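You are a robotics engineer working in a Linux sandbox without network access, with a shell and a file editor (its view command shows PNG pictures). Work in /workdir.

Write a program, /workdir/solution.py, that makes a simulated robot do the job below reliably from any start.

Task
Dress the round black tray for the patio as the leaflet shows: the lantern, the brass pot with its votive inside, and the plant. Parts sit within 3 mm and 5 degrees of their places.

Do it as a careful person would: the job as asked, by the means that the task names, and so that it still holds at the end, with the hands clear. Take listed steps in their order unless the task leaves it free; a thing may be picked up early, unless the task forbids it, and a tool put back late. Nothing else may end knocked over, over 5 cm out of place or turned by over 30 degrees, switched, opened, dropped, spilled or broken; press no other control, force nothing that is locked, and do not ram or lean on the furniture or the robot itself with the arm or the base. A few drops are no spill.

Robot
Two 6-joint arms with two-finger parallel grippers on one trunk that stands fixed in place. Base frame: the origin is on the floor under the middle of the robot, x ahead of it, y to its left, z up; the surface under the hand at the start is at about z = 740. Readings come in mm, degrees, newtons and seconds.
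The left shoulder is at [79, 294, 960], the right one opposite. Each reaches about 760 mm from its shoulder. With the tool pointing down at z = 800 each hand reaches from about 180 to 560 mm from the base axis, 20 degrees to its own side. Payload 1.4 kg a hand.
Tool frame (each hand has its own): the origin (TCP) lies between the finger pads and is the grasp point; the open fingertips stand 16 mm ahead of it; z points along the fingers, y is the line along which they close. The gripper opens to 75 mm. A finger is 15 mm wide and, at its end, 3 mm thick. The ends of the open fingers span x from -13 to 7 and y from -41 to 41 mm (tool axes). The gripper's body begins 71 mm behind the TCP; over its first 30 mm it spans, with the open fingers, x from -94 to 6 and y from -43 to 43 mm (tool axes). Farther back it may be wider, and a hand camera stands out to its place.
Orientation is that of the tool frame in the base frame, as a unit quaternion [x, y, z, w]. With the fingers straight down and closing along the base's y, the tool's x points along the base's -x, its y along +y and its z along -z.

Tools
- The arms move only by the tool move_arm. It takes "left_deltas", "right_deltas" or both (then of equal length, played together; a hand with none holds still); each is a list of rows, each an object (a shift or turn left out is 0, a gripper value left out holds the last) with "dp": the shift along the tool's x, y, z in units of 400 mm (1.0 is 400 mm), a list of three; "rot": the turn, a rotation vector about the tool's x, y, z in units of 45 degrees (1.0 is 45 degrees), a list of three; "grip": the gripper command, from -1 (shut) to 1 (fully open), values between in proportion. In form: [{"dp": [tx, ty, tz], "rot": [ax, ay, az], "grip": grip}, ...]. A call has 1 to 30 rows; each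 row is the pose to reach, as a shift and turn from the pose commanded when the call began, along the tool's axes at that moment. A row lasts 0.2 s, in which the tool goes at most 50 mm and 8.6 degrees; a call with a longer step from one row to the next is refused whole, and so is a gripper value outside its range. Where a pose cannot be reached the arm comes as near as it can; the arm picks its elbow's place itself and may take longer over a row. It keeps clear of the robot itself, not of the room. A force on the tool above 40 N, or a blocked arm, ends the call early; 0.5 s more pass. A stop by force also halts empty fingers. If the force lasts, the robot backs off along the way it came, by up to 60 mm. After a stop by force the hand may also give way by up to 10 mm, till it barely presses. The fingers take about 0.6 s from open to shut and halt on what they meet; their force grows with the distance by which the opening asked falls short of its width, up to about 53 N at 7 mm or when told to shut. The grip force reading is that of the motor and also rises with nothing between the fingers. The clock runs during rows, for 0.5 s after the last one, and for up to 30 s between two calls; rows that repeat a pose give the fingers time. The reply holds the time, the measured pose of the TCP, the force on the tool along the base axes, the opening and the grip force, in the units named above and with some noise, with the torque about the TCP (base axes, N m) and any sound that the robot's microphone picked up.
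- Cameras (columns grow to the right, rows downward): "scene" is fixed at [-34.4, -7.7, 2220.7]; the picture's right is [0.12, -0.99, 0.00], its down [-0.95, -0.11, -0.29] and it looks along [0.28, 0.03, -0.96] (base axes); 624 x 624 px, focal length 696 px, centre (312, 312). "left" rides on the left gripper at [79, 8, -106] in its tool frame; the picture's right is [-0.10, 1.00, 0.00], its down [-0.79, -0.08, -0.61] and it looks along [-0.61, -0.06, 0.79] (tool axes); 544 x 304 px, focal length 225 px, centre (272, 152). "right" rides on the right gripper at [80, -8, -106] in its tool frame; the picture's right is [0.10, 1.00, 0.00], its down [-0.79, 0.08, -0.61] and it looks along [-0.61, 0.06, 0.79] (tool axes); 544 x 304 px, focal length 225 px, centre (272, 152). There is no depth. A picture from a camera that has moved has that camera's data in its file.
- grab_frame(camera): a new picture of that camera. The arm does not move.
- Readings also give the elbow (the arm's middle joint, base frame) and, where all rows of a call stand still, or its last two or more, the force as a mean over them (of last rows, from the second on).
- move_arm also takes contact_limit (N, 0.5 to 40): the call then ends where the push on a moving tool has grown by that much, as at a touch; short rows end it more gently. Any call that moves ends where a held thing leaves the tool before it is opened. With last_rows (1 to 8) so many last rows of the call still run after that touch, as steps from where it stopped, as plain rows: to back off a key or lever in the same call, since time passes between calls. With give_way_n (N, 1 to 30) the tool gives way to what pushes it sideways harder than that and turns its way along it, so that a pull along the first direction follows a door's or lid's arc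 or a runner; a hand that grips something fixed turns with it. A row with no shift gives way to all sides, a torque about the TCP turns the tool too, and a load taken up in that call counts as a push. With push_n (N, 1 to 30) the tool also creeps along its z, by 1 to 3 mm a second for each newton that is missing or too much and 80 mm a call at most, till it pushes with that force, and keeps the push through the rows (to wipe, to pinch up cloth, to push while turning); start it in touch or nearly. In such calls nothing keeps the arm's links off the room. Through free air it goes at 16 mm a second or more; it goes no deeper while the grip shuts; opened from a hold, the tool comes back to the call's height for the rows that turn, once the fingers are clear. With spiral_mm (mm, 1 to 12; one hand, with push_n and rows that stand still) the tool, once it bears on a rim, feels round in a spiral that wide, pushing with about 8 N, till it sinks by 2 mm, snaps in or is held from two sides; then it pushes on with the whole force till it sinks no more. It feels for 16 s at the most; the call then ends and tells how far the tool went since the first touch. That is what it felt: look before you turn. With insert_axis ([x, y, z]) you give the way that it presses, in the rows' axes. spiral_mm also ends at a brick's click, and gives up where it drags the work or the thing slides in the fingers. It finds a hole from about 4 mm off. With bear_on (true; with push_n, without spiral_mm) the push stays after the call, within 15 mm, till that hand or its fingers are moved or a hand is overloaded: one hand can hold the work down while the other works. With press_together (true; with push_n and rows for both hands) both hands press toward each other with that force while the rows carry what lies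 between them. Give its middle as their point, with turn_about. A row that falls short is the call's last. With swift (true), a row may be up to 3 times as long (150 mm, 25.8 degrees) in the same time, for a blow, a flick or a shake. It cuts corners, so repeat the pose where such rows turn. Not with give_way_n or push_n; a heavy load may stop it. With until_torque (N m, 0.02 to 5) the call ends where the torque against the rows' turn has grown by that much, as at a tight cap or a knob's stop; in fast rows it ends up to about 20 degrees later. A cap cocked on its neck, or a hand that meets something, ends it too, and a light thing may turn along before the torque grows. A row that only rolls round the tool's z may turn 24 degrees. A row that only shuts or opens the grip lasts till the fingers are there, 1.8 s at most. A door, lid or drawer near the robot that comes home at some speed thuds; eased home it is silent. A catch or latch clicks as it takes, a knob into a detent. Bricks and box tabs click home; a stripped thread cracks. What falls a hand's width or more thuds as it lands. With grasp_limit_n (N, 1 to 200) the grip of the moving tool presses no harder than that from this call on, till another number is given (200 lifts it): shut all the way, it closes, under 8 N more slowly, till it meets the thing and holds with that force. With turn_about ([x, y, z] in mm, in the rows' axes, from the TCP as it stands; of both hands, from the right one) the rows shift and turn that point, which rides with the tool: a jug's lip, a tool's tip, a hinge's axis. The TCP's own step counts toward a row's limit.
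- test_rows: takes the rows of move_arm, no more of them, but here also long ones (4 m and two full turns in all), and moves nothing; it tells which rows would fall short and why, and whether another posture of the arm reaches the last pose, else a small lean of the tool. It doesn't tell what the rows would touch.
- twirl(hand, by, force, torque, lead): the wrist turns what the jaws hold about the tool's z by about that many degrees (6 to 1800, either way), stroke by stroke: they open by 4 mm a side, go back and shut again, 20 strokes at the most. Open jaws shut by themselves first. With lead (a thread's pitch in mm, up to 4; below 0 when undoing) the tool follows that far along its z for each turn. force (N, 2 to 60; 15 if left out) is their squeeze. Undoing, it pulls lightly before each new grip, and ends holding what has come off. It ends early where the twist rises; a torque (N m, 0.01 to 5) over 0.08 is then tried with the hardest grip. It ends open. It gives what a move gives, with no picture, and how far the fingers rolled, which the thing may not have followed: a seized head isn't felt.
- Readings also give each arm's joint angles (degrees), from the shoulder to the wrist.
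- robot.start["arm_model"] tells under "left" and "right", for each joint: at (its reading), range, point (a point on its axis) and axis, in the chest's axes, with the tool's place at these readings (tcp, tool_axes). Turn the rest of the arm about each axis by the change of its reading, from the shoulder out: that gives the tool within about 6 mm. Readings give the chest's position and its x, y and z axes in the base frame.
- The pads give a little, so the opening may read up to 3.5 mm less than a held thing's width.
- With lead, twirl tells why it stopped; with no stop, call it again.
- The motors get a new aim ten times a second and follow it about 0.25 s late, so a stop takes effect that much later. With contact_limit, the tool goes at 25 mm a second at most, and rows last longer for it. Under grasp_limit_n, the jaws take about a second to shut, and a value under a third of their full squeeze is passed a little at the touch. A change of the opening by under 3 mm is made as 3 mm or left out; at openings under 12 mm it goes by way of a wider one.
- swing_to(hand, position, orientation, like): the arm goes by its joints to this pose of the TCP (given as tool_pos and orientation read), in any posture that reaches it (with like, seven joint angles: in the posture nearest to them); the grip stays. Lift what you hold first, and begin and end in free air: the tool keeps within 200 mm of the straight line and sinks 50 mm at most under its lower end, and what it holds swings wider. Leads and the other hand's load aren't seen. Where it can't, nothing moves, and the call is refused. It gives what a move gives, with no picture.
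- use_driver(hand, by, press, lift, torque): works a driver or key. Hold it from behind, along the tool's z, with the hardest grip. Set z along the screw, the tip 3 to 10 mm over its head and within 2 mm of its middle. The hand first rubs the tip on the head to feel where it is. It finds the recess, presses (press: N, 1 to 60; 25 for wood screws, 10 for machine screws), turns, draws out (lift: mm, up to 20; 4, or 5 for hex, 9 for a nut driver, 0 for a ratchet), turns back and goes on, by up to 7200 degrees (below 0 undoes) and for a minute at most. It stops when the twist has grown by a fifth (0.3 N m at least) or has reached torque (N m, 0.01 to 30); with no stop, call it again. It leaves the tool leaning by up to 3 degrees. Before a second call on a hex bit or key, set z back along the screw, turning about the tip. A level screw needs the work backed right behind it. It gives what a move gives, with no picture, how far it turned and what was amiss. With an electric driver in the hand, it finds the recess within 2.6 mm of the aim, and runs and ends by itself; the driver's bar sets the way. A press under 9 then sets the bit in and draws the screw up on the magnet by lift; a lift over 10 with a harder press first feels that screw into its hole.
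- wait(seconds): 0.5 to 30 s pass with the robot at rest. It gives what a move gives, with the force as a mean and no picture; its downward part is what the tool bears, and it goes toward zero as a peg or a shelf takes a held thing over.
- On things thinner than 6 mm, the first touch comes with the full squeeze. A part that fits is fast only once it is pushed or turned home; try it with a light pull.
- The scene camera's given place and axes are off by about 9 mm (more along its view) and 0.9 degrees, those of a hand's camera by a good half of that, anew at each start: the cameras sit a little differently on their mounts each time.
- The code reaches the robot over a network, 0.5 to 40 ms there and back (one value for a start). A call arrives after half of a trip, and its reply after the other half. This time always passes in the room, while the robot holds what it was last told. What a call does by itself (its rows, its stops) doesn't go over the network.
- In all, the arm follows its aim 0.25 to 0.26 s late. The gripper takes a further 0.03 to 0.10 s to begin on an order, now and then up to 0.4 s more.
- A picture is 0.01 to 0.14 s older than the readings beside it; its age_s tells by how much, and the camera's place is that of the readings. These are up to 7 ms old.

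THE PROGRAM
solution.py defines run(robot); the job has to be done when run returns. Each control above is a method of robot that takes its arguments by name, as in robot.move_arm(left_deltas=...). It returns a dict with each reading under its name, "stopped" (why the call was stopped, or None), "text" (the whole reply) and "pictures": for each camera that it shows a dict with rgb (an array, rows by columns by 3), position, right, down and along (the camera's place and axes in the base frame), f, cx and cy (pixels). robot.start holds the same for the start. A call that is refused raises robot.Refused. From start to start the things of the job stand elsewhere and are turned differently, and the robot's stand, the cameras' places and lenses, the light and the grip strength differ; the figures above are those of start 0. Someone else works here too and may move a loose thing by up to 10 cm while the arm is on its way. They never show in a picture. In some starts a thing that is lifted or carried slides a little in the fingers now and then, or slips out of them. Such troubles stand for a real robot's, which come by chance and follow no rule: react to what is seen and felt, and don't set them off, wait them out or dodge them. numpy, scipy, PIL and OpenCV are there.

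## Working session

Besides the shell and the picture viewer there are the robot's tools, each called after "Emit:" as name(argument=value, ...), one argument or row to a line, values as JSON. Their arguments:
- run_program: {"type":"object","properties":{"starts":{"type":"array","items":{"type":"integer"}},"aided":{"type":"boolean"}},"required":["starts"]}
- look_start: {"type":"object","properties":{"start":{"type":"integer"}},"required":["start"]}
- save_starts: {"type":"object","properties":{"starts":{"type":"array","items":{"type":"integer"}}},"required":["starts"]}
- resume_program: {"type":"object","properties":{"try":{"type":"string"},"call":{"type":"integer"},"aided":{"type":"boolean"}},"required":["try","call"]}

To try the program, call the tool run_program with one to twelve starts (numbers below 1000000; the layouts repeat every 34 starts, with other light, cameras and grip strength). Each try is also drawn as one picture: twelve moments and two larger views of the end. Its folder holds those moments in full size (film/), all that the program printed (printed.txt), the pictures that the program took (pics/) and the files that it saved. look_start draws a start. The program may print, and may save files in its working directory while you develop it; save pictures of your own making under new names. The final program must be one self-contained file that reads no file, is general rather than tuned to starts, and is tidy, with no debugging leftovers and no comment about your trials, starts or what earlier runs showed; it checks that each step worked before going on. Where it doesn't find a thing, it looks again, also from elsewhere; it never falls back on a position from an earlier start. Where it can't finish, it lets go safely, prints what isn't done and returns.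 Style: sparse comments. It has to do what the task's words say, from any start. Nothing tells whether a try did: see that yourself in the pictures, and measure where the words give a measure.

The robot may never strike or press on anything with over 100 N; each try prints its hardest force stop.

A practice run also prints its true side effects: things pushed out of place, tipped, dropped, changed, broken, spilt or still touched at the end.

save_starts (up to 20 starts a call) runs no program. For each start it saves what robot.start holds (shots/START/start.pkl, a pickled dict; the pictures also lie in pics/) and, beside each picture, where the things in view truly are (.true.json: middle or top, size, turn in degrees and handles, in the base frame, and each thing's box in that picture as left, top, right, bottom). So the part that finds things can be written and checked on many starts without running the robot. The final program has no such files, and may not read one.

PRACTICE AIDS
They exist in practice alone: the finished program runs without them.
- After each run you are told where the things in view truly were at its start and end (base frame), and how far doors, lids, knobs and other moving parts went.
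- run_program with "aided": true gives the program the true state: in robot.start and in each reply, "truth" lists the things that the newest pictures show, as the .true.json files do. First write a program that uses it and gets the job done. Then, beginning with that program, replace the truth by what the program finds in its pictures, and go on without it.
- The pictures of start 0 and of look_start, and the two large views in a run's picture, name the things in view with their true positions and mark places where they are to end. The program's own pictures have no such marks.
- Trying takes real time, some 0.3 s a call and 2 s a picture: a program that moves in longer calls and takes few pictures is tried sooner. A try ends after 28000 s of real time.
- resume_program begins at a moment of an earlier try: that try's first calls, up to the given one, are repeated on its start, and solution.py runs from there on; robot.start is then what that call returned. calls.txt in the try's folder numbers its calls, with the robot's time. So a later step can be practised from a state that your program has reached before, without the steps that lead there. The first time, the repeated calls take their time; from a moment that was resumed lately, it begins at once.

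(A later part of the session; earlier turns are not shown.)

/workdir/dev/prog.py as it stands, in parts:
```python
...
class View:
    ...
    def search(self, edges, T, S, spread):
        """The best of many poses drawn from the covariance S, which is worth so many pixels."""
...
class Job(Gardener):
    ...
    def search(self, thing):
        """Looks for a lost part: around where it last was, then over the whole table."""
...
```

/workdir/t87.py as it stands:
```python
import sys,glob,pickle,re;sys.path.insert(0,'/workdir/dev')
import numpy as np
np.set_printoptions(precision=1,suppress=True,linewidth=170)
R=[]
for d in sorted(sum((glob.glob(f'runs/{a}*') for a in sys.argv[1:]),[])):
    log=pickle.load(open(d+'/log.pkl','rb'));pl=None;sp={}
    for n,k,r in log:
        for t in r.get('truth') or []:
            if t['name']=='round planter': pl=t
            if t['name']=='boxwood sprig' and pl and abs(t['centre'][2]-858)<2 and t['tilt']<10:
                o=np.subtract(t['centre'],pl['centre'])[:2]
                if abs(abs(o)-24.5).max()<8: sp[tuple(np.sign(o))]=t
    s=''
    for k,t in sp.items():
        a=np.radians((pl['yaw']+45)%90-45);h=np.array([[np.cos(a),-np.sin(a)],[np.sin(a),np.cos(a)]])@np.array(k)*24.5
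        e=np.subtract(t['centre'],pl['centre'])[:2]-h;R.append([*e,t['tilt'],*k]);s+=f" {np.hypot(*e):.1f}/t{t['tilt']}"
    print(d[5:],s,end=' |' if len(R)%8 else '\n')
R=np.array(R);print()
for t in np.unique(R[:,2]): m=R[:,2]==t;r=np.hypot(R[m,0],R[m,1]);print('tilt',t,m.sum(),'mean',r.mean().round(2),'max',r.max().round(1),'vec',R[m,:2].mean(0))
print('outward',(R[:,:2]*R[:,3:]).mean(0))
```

```bash
cd /workdir; nproc; (timeout 550 python t77.py 1 0 1 2 3 4 5 6 7 8 > tmp/o1.txt 2>&1 & timeout 550 python t77.py 1 9 10 11 12 13 14 15 16 > tmp/o2.txt 2>&1 & timeout 550 python t77.py 1 17 18 19 20 21 22 23 24 > tmp/o3.txt 2>&1 & timeout 550 python t77.py 1 25 26 27 28 29 30 31 32 33 > tmp/o4.txt 2>&1; wait); cat tmp/o[1-4].txt | cut -c1-200
```

```text
2
0 22 240 OK OK r1.4 OK r1.5 OK
1 46 292 r0.3 OK r0.8 OK r3.3 OK r6.3 OK
2 27 264 OK r0.8 OK r0.8 OK r1.5 OK
3 45 292 r1.5 OK r2.3 OK r2.4 OK r2.8 OK
4 19 248 OK OK r2.1 OK r2.0 OK
5 24 263 OK r1.1 OK r2.1 OK r2.8 OK
6 35 285 r1.3 OK r1.3 OK r1.4 OK r1.9 OK
7 21 240 OK OK r1.5 OK r2.3 OK
8 16 259 OK r0.6 OK r0.9 OK r3.5 OK
9 27 268 OK r1.9 OK r2.1 OK r2.7 OK
10 37 269 OK r1.7 OK r2.4 OK r4.6 OK
11 27 264 OK r2.1 OK r2.8 OK r22.7A OK
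12 56 289 r1.5 OK r1.5 OK r2.4 OK r2.2 OK
13 28 265 OK r1.4 OK r1.6 OK r1.9 OK
14 38 285 r1.6 OK r2.6 OK r5.3 OK r5.2 OK
15 32 282 r0.7 OK r1.9 OK r1.9 OK r4.8 OK
16 13 246 OK OK r1.6 OK r2.8 OK
17 27 260 OK r0.8 OK r0.9 OK r1.4 OK
18 32 289 r0.6 OK r1.7 OK r1.7 OK r5.1 OK
19 22 239 OK r1.5 OK r1.6 OK OK
20 21 245 OK OK r1.3 OK r1.5 OK
21 36 292 r2.3 OK r2.9 OK r3.0 OK r3.8 OK
22 32 264 OK r1.3 OK r1.7 OK r4.3 OK
23 44 295 r2.3 OK r3.1 OK r3.2 OK r5.3 OK
24 28 262 OK r2.1 OK r2.7 OK r5.9 OK
25 35 290 r0.7 OK r0.7 OK r1.3 OK r3.9 OK
26 25 265 OK r1.3 OK r1.8 OK r5.7 OK
27 22 221 OK OK r1.9 OK OK
28 26 260 OK r0.6 OK r0.6 OK r2.1 OK
29 18 216 OK OK r3.1 OK OK
30 23 235 OK r2.0 OK r3.5 OK OK
31 42 266 OK r1.8 OK r1.9 OK r7.1 OK
32 21 240 OK OK r2.1 OK r2.2 OK
33 32 287 r0.2 OK r1.7 OK r1.9 OK r2.7 OK
```

```bash
cd /workdir; cp -r src tmp/src_031; cat solution.py
```

```text
import sys; sys.path.insert(0,'/workdir/dev')
import prog as P, harness as H
def run(robot):
    H.harness(robot,P,P.run)
```

Emit:
run_program(
  starts=[206,207,208,209,210,212,216,218,227,237],
  aided=true,
)

```text
start 206: the program ran to its end; ended at 1138 s after 616 calls; force stops 0; side effects: none; picture: runs/031_start206/film.png
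truly, at the start (base frame, mm): round tray middle [338.0, -26.0, 750.0], turned 0.0 degrees; lantern base middle [239.0, 254.0, 754.0], turned -97.0 degrees; battery candle middle [402.0, 330.0, 785.0], turned -40.0 degrees; lattice sleeve middle [569.0, 349.0, 815.0], turned -143.0 degrees; lantern lid middle [283.0, 460.0, 761.0], turned -152.0 degrees; brass pot middle [244.0, -311.0, 771.0], turned 26.0 degrees; scented votive middle [376.0, 192.0, 762.0], turned 18.0 degrees; pot lid middle [209.0, -465.0, 762.0], turned -172.0 degrees; round planter middle [405.0, -260.0, 789.0], turned -90.0 degrees; boxwood sprig middle [568.0, -281.0, 762.0], turned 34.0 degrees; boxwood sprig middle [532.0, -402.0, 762.0], turned -136.0 degrees; boxwood sprig middle [334.0, -510.0, 763.0], turned 1.0 degrees; boxwood sprig middle [529.0, -506.0, 762.0], turned -91.0 degrees; sprig block middle [410.0, -410.0, 760.0], turned -90.0 degrees; tray leaflet middle [672.0, -2.0, 873.0], turned -89.0 degrees
truly, at the end (base frame, mm): round tray middle [338.0, -26.0, 750.0], turned 0.0 degrees; lantern base middle [408.0, 23.0, 759.0], turned -87.0 degrees; lattice sleeve middle [408.0, 23.0, 827.0], turned 172.0 degrees; lantern lid middle [406.0, 24.0, 916.0], turned 128.0 degrees; brass pot middle [261.0, 10.0, 776.0], turned 50.0 degrees; pot lid middle [260.0, 11.0, 822.0], turned -41.0 degrees; round planter middle [347.0, -111.0, 794.0], turned -90.0 degrees; boxwood sprig middle [323.0, -88.0, 858.0], turned 94.0 degrees; boxwood sprig middle [323.0, -135.0, 858.0], turned 144.0 degrees; boxwood sprig middle [372.0, -87.0, 858.0], turned 145.0 degrees; boxwood sprig middle [373.0, -138.0, 858.0], turned 144.0 degrees; face panel middle [280.0, -670.0, 756.0], turned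 -90.0 degrees; panel rest middle [280.0, -670.0, 746.0], turned -90.0 degrees; time plate middle [320.0, 645.0, 758.0], turned -90.0 degrees; day plate middle [385.0, 620.0, 758.0], turned -90.0 degrees; sprig block middle [410.0, -410.0, 760.0], turned -90.0 degrees
The tray is dressed.

start 207: the program ran to its end; ended at 1492 s after 835 calls; force stops 0; side effects: none; picture: runs/031_start207/film.png
truly, at the start (base frame, mm): round tray middle [431.0, 102.0, 750.0], turned -91.0 degrees; lantern base middle [422.0, 347.0, 754.0], turned -91.0 degrees; battery candle middle [538.0, 385.0, 785.0], turned -35.0 degrees; lattice sleeve middle [488.0, 507.0, 815.0], turned -89.0 degrees; lantern lid middle [315.0, 521.0, 761.0], turned -94.0 degrees; brass pot middle [326.0, -154.0, 771.0], turned -113.0 degrees; scented votive middle [649.0, 435.0, 762.0], turned 28.0 degrees; pot lid middle [312.0, -298.0, 762.0], turned -82.0 degrees; round planter middle [493.0, -150.0, 789.0], turned 109.0 degrees; boxwood sprig middle [773.0, -304.0, 763.0], turned 23.0 degrees; boxwood sprig middle [671.0, -106.0, 765.0], turned 164.0 degrees; boxwood sprig middle [468.0, -412.0, 762.0], turned -97.0 degrees; boxwood sprig middle [327.0, -405.0, 762.0], turned -15.0 degrees; face panel middle [380.0, -570.0, 756.0], turned -90.0 degrees; panel rest middle [380.0, -570.0, 746.0], turned -90.0 degrees; time plate middle [420.0, 745.0, 758.0], turned -90.0 degrees
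truly, at the end (base frame, mm): round tray middle [431.0, 102.0, 750.0], turned -91.0 degrees; lantern base middle [501.0, 151.0, 759.0], turned -122.0 degrees; lattice sleeve middle [502.0, 150.0, 827.0], turned -136.0 degrees; lantern lid middle [501.0, 151.0, 916.0], turned -154.0 degrees; brass pot middle [354.0, 138.0, 776.0], turned -88.0 degrees; pot lid middle [355.0, 137.0, 822.0], turned -36.0 degrees; round planter middle [439.0, 17.0, 794.0], turned 90.0 degrees; boxwood sprig middle [415.0, 41.0, 858.0], turned -92.0 degrees; boxwood sprig middle [415.0, -8.0, 858.0], turned -177.0 degrees; boxwood sprig middle [465.0, -8.0, 858.0], turned 143.0 degrees; boxwood sprig middle [464.0, 42.0, 858.0], turned 66.0 degrees; face panel middle [380.0, -570.0, 756.0], turned -90.0 degrees; panel rest middle [380.0, -570.0, 746.0], turned -90.0 degrees; time plate middle [420.0, 745.0, 758.0], turned -90.0 degrees
The tray is dressed.

start 208: the program ran to its end; ended at 1182 s after 638 calls; force stops 0; side effects: none; picture: runs/031_start208/film.png
truly, at the start (base frame, mm): round tray middle [474.0, -41.0, 750.0], turned -95.0 degrees; lantern base middle [351.0, 216.0, 754.0], turned 90.0 degrees; battery candle middle [460.0, 206.0, 785.0], turned 110.0 degrees; lattice sleeve middle [662.0, 261.0, 815.0], turned -117.0 degrees; lantern lid middle [365.0, 397.0, 761.0], turned -104.0 degrees; brass pot middle [301.0, -309.0, 771.0], turned -88.0 degrees; scented votive middle [491.0, 280.0, 762.0], turned 133.0 degrees; pot lid middle [332.0, -474.0, 762.0], turned 18.0 degrees; round planter middle [490.0, -305.0, 789.0], turned -87.0 degrees; boxwood sprig middle [515.0, -485.0, 803.0], turned -47.0 degrees; boxwood sprig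 middle [632.0, -304.0, 762.0], turned -153.0 degrees; boxwood sprig middle [690.0, -458.0, 763.0], turned 174.0 degrees; boxwood sprig middle [628.0, -519.0, 763.0], turned -17.0 degrees; face panel middle [380.0, -720.0, 756.0], turned -90.0 degrees; sprig block middle [507.0, -465.0, 760.0], turned -86.0 degrees; panel rest middle [380.0, -720.0, 746.0], turned -90.0 degrees
truly, at the end (base frame, mm): round tray middle [474.0, -41.0, 750.0], turned -95.0 degrees; lantern base middle [543.0, 7.0, 759.0], turned 80.0 degrees; lattice sleeve middle [543.0, 7.0, 827.0], turned -150.0 degrees; lantern lid middle [543.0, 7.0, 916.0], turned -154.0 degrees; brass pot middle [397.0, -5.0, 776.0], turned -39.0 degrees; pot lid middle [397.0, -5.0, 822.0], turned 88.0 degrees; round planter middle [480.0, -127.0, 794.0], turned -90.0 degrees; boxwood sprig middle [503.0, -154.0, 858.0], turned 71.0 degrees; boxwood sprig middle [503.0, -104.0, 858.0], turned 110.0 degrees; boxwood sprig middle [456.0, -151.0, 858.0], turned 136.0 degrees; boxwood sprig middle [456.0, -101.0, 858.0], turned -4.0 degrees; time plate middle [420.0, 595.0, 758.0], turned -90.0 degrees; face panel middle [380.0, -720.0, 756.0], turned -90.0 degrees; panel rest middle [380.0, -720.0, 746.0], turned -90.0 degrees; day plate middle [485.0, 570.0, 758.0], turned -90.0 degrees
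The tray is dressed.

start 209: the program ran to its end; ended at 1332 s after 732 calls; force stops 0; side effects: none; picture: runs/031_start209/film.png
truly, at the start (base frame, mm): round tray middle [433.0, 91.0, 750.0], turned -90.0 degrees; lantern base middle [356.0, 339.0, 754.0], turned -94.0 degrees; battery candle middle [496.0, 315.0, 785.0], turned -86.0 degrees; lattice sleeve middle [576.0, 528.0, 815.0], turned 129.0 degrees; lantern lid middle [351.0, 501.0, 761.0], turned -75.0 degrees; brass pot middle [367.0, -156.0, 771.0], turned 106.0 degrees; scented votive middle [565.0, 300.0, 762.0], turned 104.0 degrees; pot lid middle [349.0, -294.0, 762.0], turned -90.0 degrees; round planter middle [505.0, -160.0, 789.0], turned -90.0 degrees; boxwood sprig middle [743.0, -167.0, 762.0], turned 40.0 degrees; boxwood sprig middle [664.0, -319.0, 762.0], turned -68.0 degrees; boxwood sprig middle [361.0, -408.0, 762.0], turned 43.0 degrees; boxwood sprig middle [612.0, -155.0, 762.0], turned 4.0 degrees; face panel middle [380.0, -570.0, 756.0], turned -90.0 degrees; panel rest middle [380.0, -570.0, 746.0], turned -90.0 degrees; sprig block middle [510.0, -310.0, 760.0], turned -90.0 degrees
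truly, at the end (base frame, mm): round tray middle [433.0, 91.0, 750.0], turned -90.0 degrees; lantern base middle [501.0, 139.0, 759.0], turned -124.0 degrees; lattice sleeve middle [502.0, 139.0, 827.0], turned 83.0 degrees; lantern lid middle [502.0, 139.0, 916.0], turned -125.0 degrees; brass pot middle [356.0, 127.0, 776.0], turned 156.0 degrees; pot lid middle [354.0, 126.0, 822.0], turned -48.0 degrees; round planter middle [442.0, 5.0, 794.0], turned -90.0 degrees; boxwood sprig middle [417.0, -20.0, 858.0], turned 54.0 degrees; boxwood sprig middle [418.0, 30.0, 858.0], turned 86.0 degrees; boxwood sprig middle [464.0, -22.0, 858.0], turned 144.0 degrees; boxwood sprig middle [464.0, 27.0, 858.0], turned 106.0 degrees; face panel middle [380.0, -570.0, 756.0], turned -90.0 degrees; panel rest middle [380.0, -570.0, 746.0], turned -90.0 degrees
The tray is dressed.

start 210: the program ran to its end; ended at 1109 s after 607 calls; force stops 0; side effects: none; picture: runs/031_start210/film.png
truly, at the start (base frame, mm): round tray middle [351.0, 7.0, 750.0], turned -88.0 degrees; lantern base middle [275.0, 256.0, 754.0], turned -92.0 degrees; battery candle middle [359.0, 456.0, 785.0], turned -98.0 degrees; lattice sleeve middle [425.0, 356.0, 815.0], turned -91.0 degrees; lantern lid middle [219.0, 402.0, 761.0], turned -99.0 degrees; brass pot middle [215.0, -257.0, 771.0], turned -107.0 degrees; scented votive middle [541.0, 225.0, 762.0], turned -168.0 degrees; pot lid middle [253.0, -406.0, 762.0], turned -93.0 degrees; round planter middle [416.0, -257.0, 789.0], turned -30.0 degrees; boxwood sprig middle [300.0, -510.0, 762.0], turned 46.0 degrees; boxwood sprig middle [518.0, -344.0, 763.0], turned 51.0 degrees; boxwood sprig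 middle [230.0, -521.0, 762.0], turned -149.0 degrees; boxwood sprig middle [570.0, -478.0, 762.0], turned 104.0 degrees; sprig block middle [410.0, -410.0, 760.0], turned -90.0 degrees; day plate middle [385.0, 620.0, 758.0], turned -90.0 degrees; time plate middle [320.0, 645.0, 758.0], turned -90.0 degrees
truly, at the end (base frame, mm): round tray middle [351.0, 7.0, 750.0], turned -88.0 degrees; lantern base middle [421.0, 55.0, 759.0], turned -92.0 degrees; lattice sleeve middle [421.0, 55.0, 827.0], turned -135.0 degrees; lantern lid middle [421.0, 56.0, 916.0], turned 71.0 degrees; brass pot middle [275.0, 42.0, 776.0], turned -92.0 degrees; pot lid middle [274.0, 42.0, 822.0], turned 17.0 degrees; round planter middle [361.0, -78.0, 794.0], turned 0.0 degrees; boxwood sprig middle [387.0, -102.0, 858.0], turned 178.0 degrees; boxwood sprig middle [336.0, -53.0, 858.0], turned 7.0 degrees; boxwood sprig middle [337.0, -102.0, 858.0], turned 145.0 degrees; boxwood sprig middle [383.0, -55.0, 858.0], turned 153.0 degrees; face panel middle [272.0, -687.0, 756.0], turned -91.0 degrees; panel rest middle [272.0, -687.0, 746.0], turned -91.0 degrees; sprig block middle [410.0, -410.0, 760.0], turned -90.0 degrees; letterbox hatch middle [420.0, -670.0, 753.0], turned -90.0 degrees
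The tray is dressed.

start 212: the program ran to its end; ended at 1184 s after 659 calls; force stops 0; side effects: none; picture: runs/031_start212/film.png
truly, at the start (base frame, mm): round tray middle [347.0, 86.0, 750.0], turned -93.0 degrees; lantern base middle [265.0, 357.0, 754.0], turned 155.0 degrees; battery candle middle [426.0, 308.0, 785.0], turned 10.0 degrees; lattice sleeve middle [447.0, 461.0, 815.0], turned -6.0 degrees; lantern lid middle [272.0, 527.0, 761.0], turned 6.0 degrees; brass pot middle [230.0, -182.0, 771.0], turned 148.0 degrees; scented votive middle [553.0, 561.0, 762.0], turned 84.0 degrees; pot lid middle [254.0, -366.0, 762.0], turned -3.0 degrees; round planter middle [405.0, -160.0, 789.0], turned -90.0 degrees; boxwood sprig middle [536.0, -118.0, 763.0], turned 27.0 degrees; boxwood sprig middle [534.0, -339.0, 762.0], turned -142.0 degrees; boxwood sprig middle [565.0, -233.0, 763.0], turned -107.0 degrees; boxwood sprig middle [390.0, -443.0, 763.0], turned -82.0 degrees; sprig block middle [404.0, -342.0, 760.0], turned -92.0 degrees; face panel middle [280.0, -570.0, 756.0], turned -90.0 degrees; panel rest middle [280.0, -570.0, 746.0], turned -90.0 degrees
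truly, at the end (base frame, mm): round tray middle [347.0, 86.0, 750.0], turned -93.0 degrees; lantern base middle [418.0, 133.0, 759.0], turned 95.0 degrees; lattice sleeve middle [417.0, 133.0, 827.0], turned -53.0 degrees; lantern lid middle [417.0, 134.0, 916.0], turned -64.0 degrees; brass pot middle [271.0, 122.0, 776.0], turned 177.0 degrees; pot lid middle [269.0, 122.0, 822.0], turned 109.0 degrees; round planter middle [353.0, 1.0, 794.0], turned -90.0 degrees; boxwood sprig middle [378.0, 26.0, 858.0], turned 106.0 degrees; boxwood sprig middle [377.0, -23.0, 858.0], turned 155.0 degrees; boxwood sprig middle [330.0, 26.0, 858.0], turned -25.0 degrees; boxwood sprig middle [329.0, -23.0, 858.0], turned -36.0 degrees; face panel middle [280.0, -570.0, 756.0], turned -90.0 degrees; panel rest middle [280.0, -570.0, 746.0], turned -90.0 degrees; time plate middle [320.0, 745.0, 758.0], turned -90.0 degrees; letterbox hatch middle [420.0, -570.0, 753.0], turned -90.0 degrees; day plate middle [385.0, 720.0, 758.0], turned -90.0 degrees
The tray is dressed.

start 216: the program ran to its end; ended at 1387 s after 763 calls; force stops 0; side effects: none; picture: runs/031_start216/film.png
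truly, at the start (base frame, mm): round tray middle [439.0, 155.0, 750.0], turned -86.0 degrees; lantern base middle [363.0, 412.0, 754.0], turned -98.0 degrees; battery candle middle [638.0, 526.0, 785.0], turned 162.0 degrees; lattice sleeve middle [517.0, 521.0, 815.0], turned 81.0 degrees; lantern lid middle [326.0, 563.0, 761.0], turned -76.0 degrees; brass pot middle [325.0, -109.0, 771.0], turned 111.0 degrees; scented votive middle [553.0, 369.0, 762.0], turned -59.0 degrees; pot lid middle [311.0, -250.0, 762.0], turned 85.0 degrees; round planter middle [491.0, -116.0, 789.0], turned -101.0 degrees; boxwood sprig middle [699.0, -191.0, 762.0], turned -112.0 degrees; boxwood sprig middle [377.0, -375.0, 762.0], turned 69.0 degrees; boxwood sprig middle [423.0, -280.0, 762.0], turned 169.0 degrees; boxwood sprig middle [712.0, -95.0, 762.0], turned -81.0 degrees; face panel middle [380.0, -520.0, 756.0], turned -90.0 degrees; panel rest middle [380.0, -520.0, 746.0], turned -90.0 degrees; sprig block middle [510.0, -260.0, 760.0], turned -90.0 degrees
truly, at the end (base frame, mm): round tray middle [439.0, 155.0, 750.0], turned -86.0 degrees; lantern base middle [509.0, 202.0, 759.0], turned -124.0 degrees; lattice sleeve middle [509.0, 203.0, 827.0], turned 49.0 degrees; lantern lid middle [508.0, 203.0, 916.0], turned -136.0 degrees; brass pot middle [363.0, 190.0, 776.0], turned 146.0 degrees; pot lid middle [364.0, 190.0, 822.0], turned 134.0 degrees; round planter middle [446.0, 70.0, 794.0], turned -90.0 degrees; boxwood sprig middle [422.0, 95.0, 858.0], turned 83.0 degrees; boxwood sprig middle [468.0, 46.0, 858.0], turned -127.0 degrees; boxwood sprig middle [471.0, 95.0, 858.0], turned 154.0 degrees; boxwood sprig middle [421.0, 46.0, 858.0],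 turned 123.0 degrees; face panel middle [380.0, -520.0, 756.0], turned -90.0 degrees; panel rest middle [380.0, -520.0, 746.0], turned -90.0 degrees
The tray is dressed.

start 218: the program ran to its end; ended at 1198 s after 656 calls; force stops 0; side effects: none; picture: runs/031_start218/film.png
truly, at the start (base frame, mm): round tray middle [414.0, 1.0, 750.0], turned -2.0 degrees; lantern base middle [285.0, 253.0, 754.0], turned -88.0 degrees; battery candle middle [407.0, 310.0, 785.0], turned 27.0 degrees; lattice sleeve middle [619.0, 394.0, 815.0], turned -24.0 degrees; lantern lid middle [255.0, 411.0, 761.0], turned -89.0 degrees; brass pot middle [310.0, -253.0, 771.0], turned -82.0 degrees; scented votive middle [453.0, 223.0, 762.0], turned 149.0 degrees; pot lid middle [293.0, -404.0, 762.0], turned -95.0 degrees; round planter middle [463.0, -254.0, 789.0], turned -96.0 degrees; boxwood sprig middle [356.0, -513.0, 762.0], turned 91.0 degrees; boxwood sprig middle [703.0, -391.0, 763.0], turned 59.0 degrees; boxwood sprig middle [749.0, -158.0, 763.0], turned 152.0 degrees; boxwood sprig middle [733.0, -255.0, 762.0], turned -29.0 degrees; sprig block middle [431.0, -399.0, 760.0], turned -96.0 degrees; face panel middle [330.0, -670.0, 756.0], turned -90.0 degrees; panel rest middle [330.0, -670.0, 746.0], turned -90.0 degrees
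truly, at the end (base frame, mm): round tray middle [414.0, 1.0, 750.0], turned -2.0 degrees; lantern base middle [484.0, 51.0, 759.0], turned -67.0 degrees; lattice sleeve middle [484.0, 51.0, 827.0], turned -72.0 degrees; lantern lid middle [483.0, 50.0, 916.0], turned -179.0 degrees; brass pot middle [337.0, 36.0, 776.0], turned -52.0 degrees; pot lid middle [338.0, 37.0, 822.0], turned -16.0 degrees; round planter middle [423.0, -85.0, 794.0], turned -90.0 degrees; boxwood sprig middle [448.0, -60.0, 858.0], turned 145.0 degrees; boxwood sprig middle [448.0, -109.0, 858.0], turned -35.0 degrees; boxwood sprig middle [399.0, -109.0, 858.0], turned -94.0 degrees; boxwood sprig middle [399.0, -60.0, 858.0], turned 55.0 degrees; face panel middle [330.0, -670.0, 756.0], turned -90.0 degrees; panel rest middle [330.0, -670.0, 746.0], turned -90.0 degrees; time plate middle [370.0, 645.0, 758.0], turned -90.0 degrees; sprig block middle [431.0, -399.0, 760.0], turned -96.0 degrees; day plate middle [435.0, 620.0, 758.0], turned -90.0 degrees
The tray is dressed.

start 227: the program ran to its end; ended at 1201 s after 685 calls; force stops 0; side effects: none; picture: runs/031_start227/film.png
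truly, at the start (base frame, mm): round tray middle [463.0, 62.0, 750.0], turned -90.0 degrees; lantern base middle [364.0, 303.0, 754.0], turned -86.0 degrees; battery candle middle [544.0, 335.0, 785.0], turned -178.0 degrees; lattice sleeve middle [525.0, 452.0, 815.0], turned 117.0 degrees; lantern lid middle [373.0, 442.0, 761.0], turned -84.0 degrees; brass pot middle [341.0, -204.0, 771.0], turned -105.0 degrees; scented votive middle [474.0, 274.0, 762.0], turned 45.0 degrees; pot lid middle [325.0, -348.0, 762.0], turned -95.0 degrees; round planter middle [496.0, -186.0, 789.0], turned -93.0 degrees; boxwood sprig middle [466.0, -466.0, 762.0], turned 83.0 degrees; boxwood sprig middle [782.0, -288.0, 763.0], turned 43.0 degrees; boxwood sprig middle [354.0, -462.0, 762.0], turned -46.0 degrees; boxwood sprig middle [591.0, -344.0, 762.0], turned 169.0 degrees; face panel middle [380.0, -620.0, 756.0], turned -90.0 degrees; panel rest middle [380.0, -620.0, 746.0], turned -90.0 degrees; sprig block middle [506.0, -347.0, 760.0], turned -107.0 degrees
truly, at the end (base frame, mm): round tray middle [463.0, 62.0, 750.0], turned -90.0 degrees; lantern base middle [533.0, 111.0, 759.0], turned -106.0 degrees; lattice sleeve middle [533.0, 111.0, 827.0], turned 80.0 degrees; lantern lid middle [533.0, 110.0, 916.0], turned -124.0 degrees; brass pot middle [387.0, 98.0, 776.0], turned -77.0 degrees; pot lid middle [386.0, 98.0, 822.0], turned -35.0 degrees; round planter middle [471.0, -24.0, 794.0], turned -91.0 degrees; boxwood sprig middle [497.0, -48.0, 858.0], turned -153.0 degrees; boxwood sprig middle [447.0, -47.0, 858.0], turned -65.0 degrees; boxwood sprig middle [497.0, 1.0, 858.0], turned 105.0 degrees; boxwood sprig middle [447.0, 2.0, 858.0],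 turned 94.0 degrees; face panel middle [380.0, -620.0, 756.0], turned -90.0 degrees; panel rest middle [380.0, -620.0, 746.0], turned -90.0 degrees; time plate middle [420.0, 695.0, 758.0], turned -90.0 degrees
The tray is dressed.

start 237: the program ran to its end; ended at 1116 s after 626 calls; force stops 0; side effects: none; picture: runs/031_start237/film.png
truly, at the start (base frame, mm): round tray middle [443.0, 87.0, 750.0], turned -91.0 degrees; lantern base middle [293.0, 338.0, 754.0], turned -83.0 degrees; battery candle middle [598.0, 407.0, 785.0], turned -110.0 degrees; lattice sleeve middle [472.0, 511.0, 815.0], turned 79.0 degrees; lantern lid middle [278.0, 498.0, 761.0], turned -91.0 degrees; brass pot middle [283.0, -163.0, 771.0], turned -81.0 degrees; scented votive middle [424.0, 316.0, 762.0], turned 87.0 degrees; pot lid middle [267.0, -301.0, 762.0], turned -83.0 degrees; round planter middle [450.0, -166.0, 789.0], turned -90.0 degrees; boxwood sprig middle [676.0, -183.0, 762.0], turned 162.0 degrees; boxwood sprig middle [443.0, -418.0, 762.0], turned 121.0 degrees; boxwood sprig middle [420.0, -263.0, 803.0], turned 93.0 degrees; boxwood sprig middle [626.0, -138.0, 762.0], turned -44.0 degrees; face panel middle [330.0, -570.0, 756.0], turned -90.0 degrees; panel rest middle [330.0, -570.0, 746.0], turned -90.0 degrees; sprig block middle [460.0, -310.0, 760.0], turned -90.0 degrees
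truly, at the end (base frame, mm): round tray middle [443.0, 87.0, 750.0], turned -91.0 degrees; lantern base middle [512.0, 135.0, 759.0], turned -113.0 degrees; lattice sleeve middle [512.0, 136.0, 827.0], turned 29.0 degrees; lantern lid middle [511.0, 135.0, 916.0], turned -161.0 degrees; brass pot middle [366.0, 123.0, 776.0], turned -42.0 degrees; pot lid middle [366.0, 122.0, 822.0], turned -3.0 degrees; round planter middle [452.0, 2.0, 794.0], turned -90.0 degrees; boxwood sprig middle [476.0, 27.0, 858.0], turned -111.0 degrees; boxwood sprig middle [427.0, -22.0, 858.0], turned 154.0 degrees; boxwood sprig middle [476.0, -22.0, 858.0], turned 85.0 degrees; boxwood sprig middle [427.0, 28.0, 858.0], turned 145.0 degrees; face panel middle [330.0, -570.0, 756.0], turned -90.0 degrees; panel rest middle [330.0, -570.0, 746.0], turned -90.0 degrees; time plate middle [370.0, 745.0, 758.0], turned -90.0 degrees; letterbox hatch middle [470.0, -570.0, 753.0], turned -90.0 degrees; day plate middle [435.0, 720.0, 758.0], turned -90.0 degrees
The tray is dressed.
```

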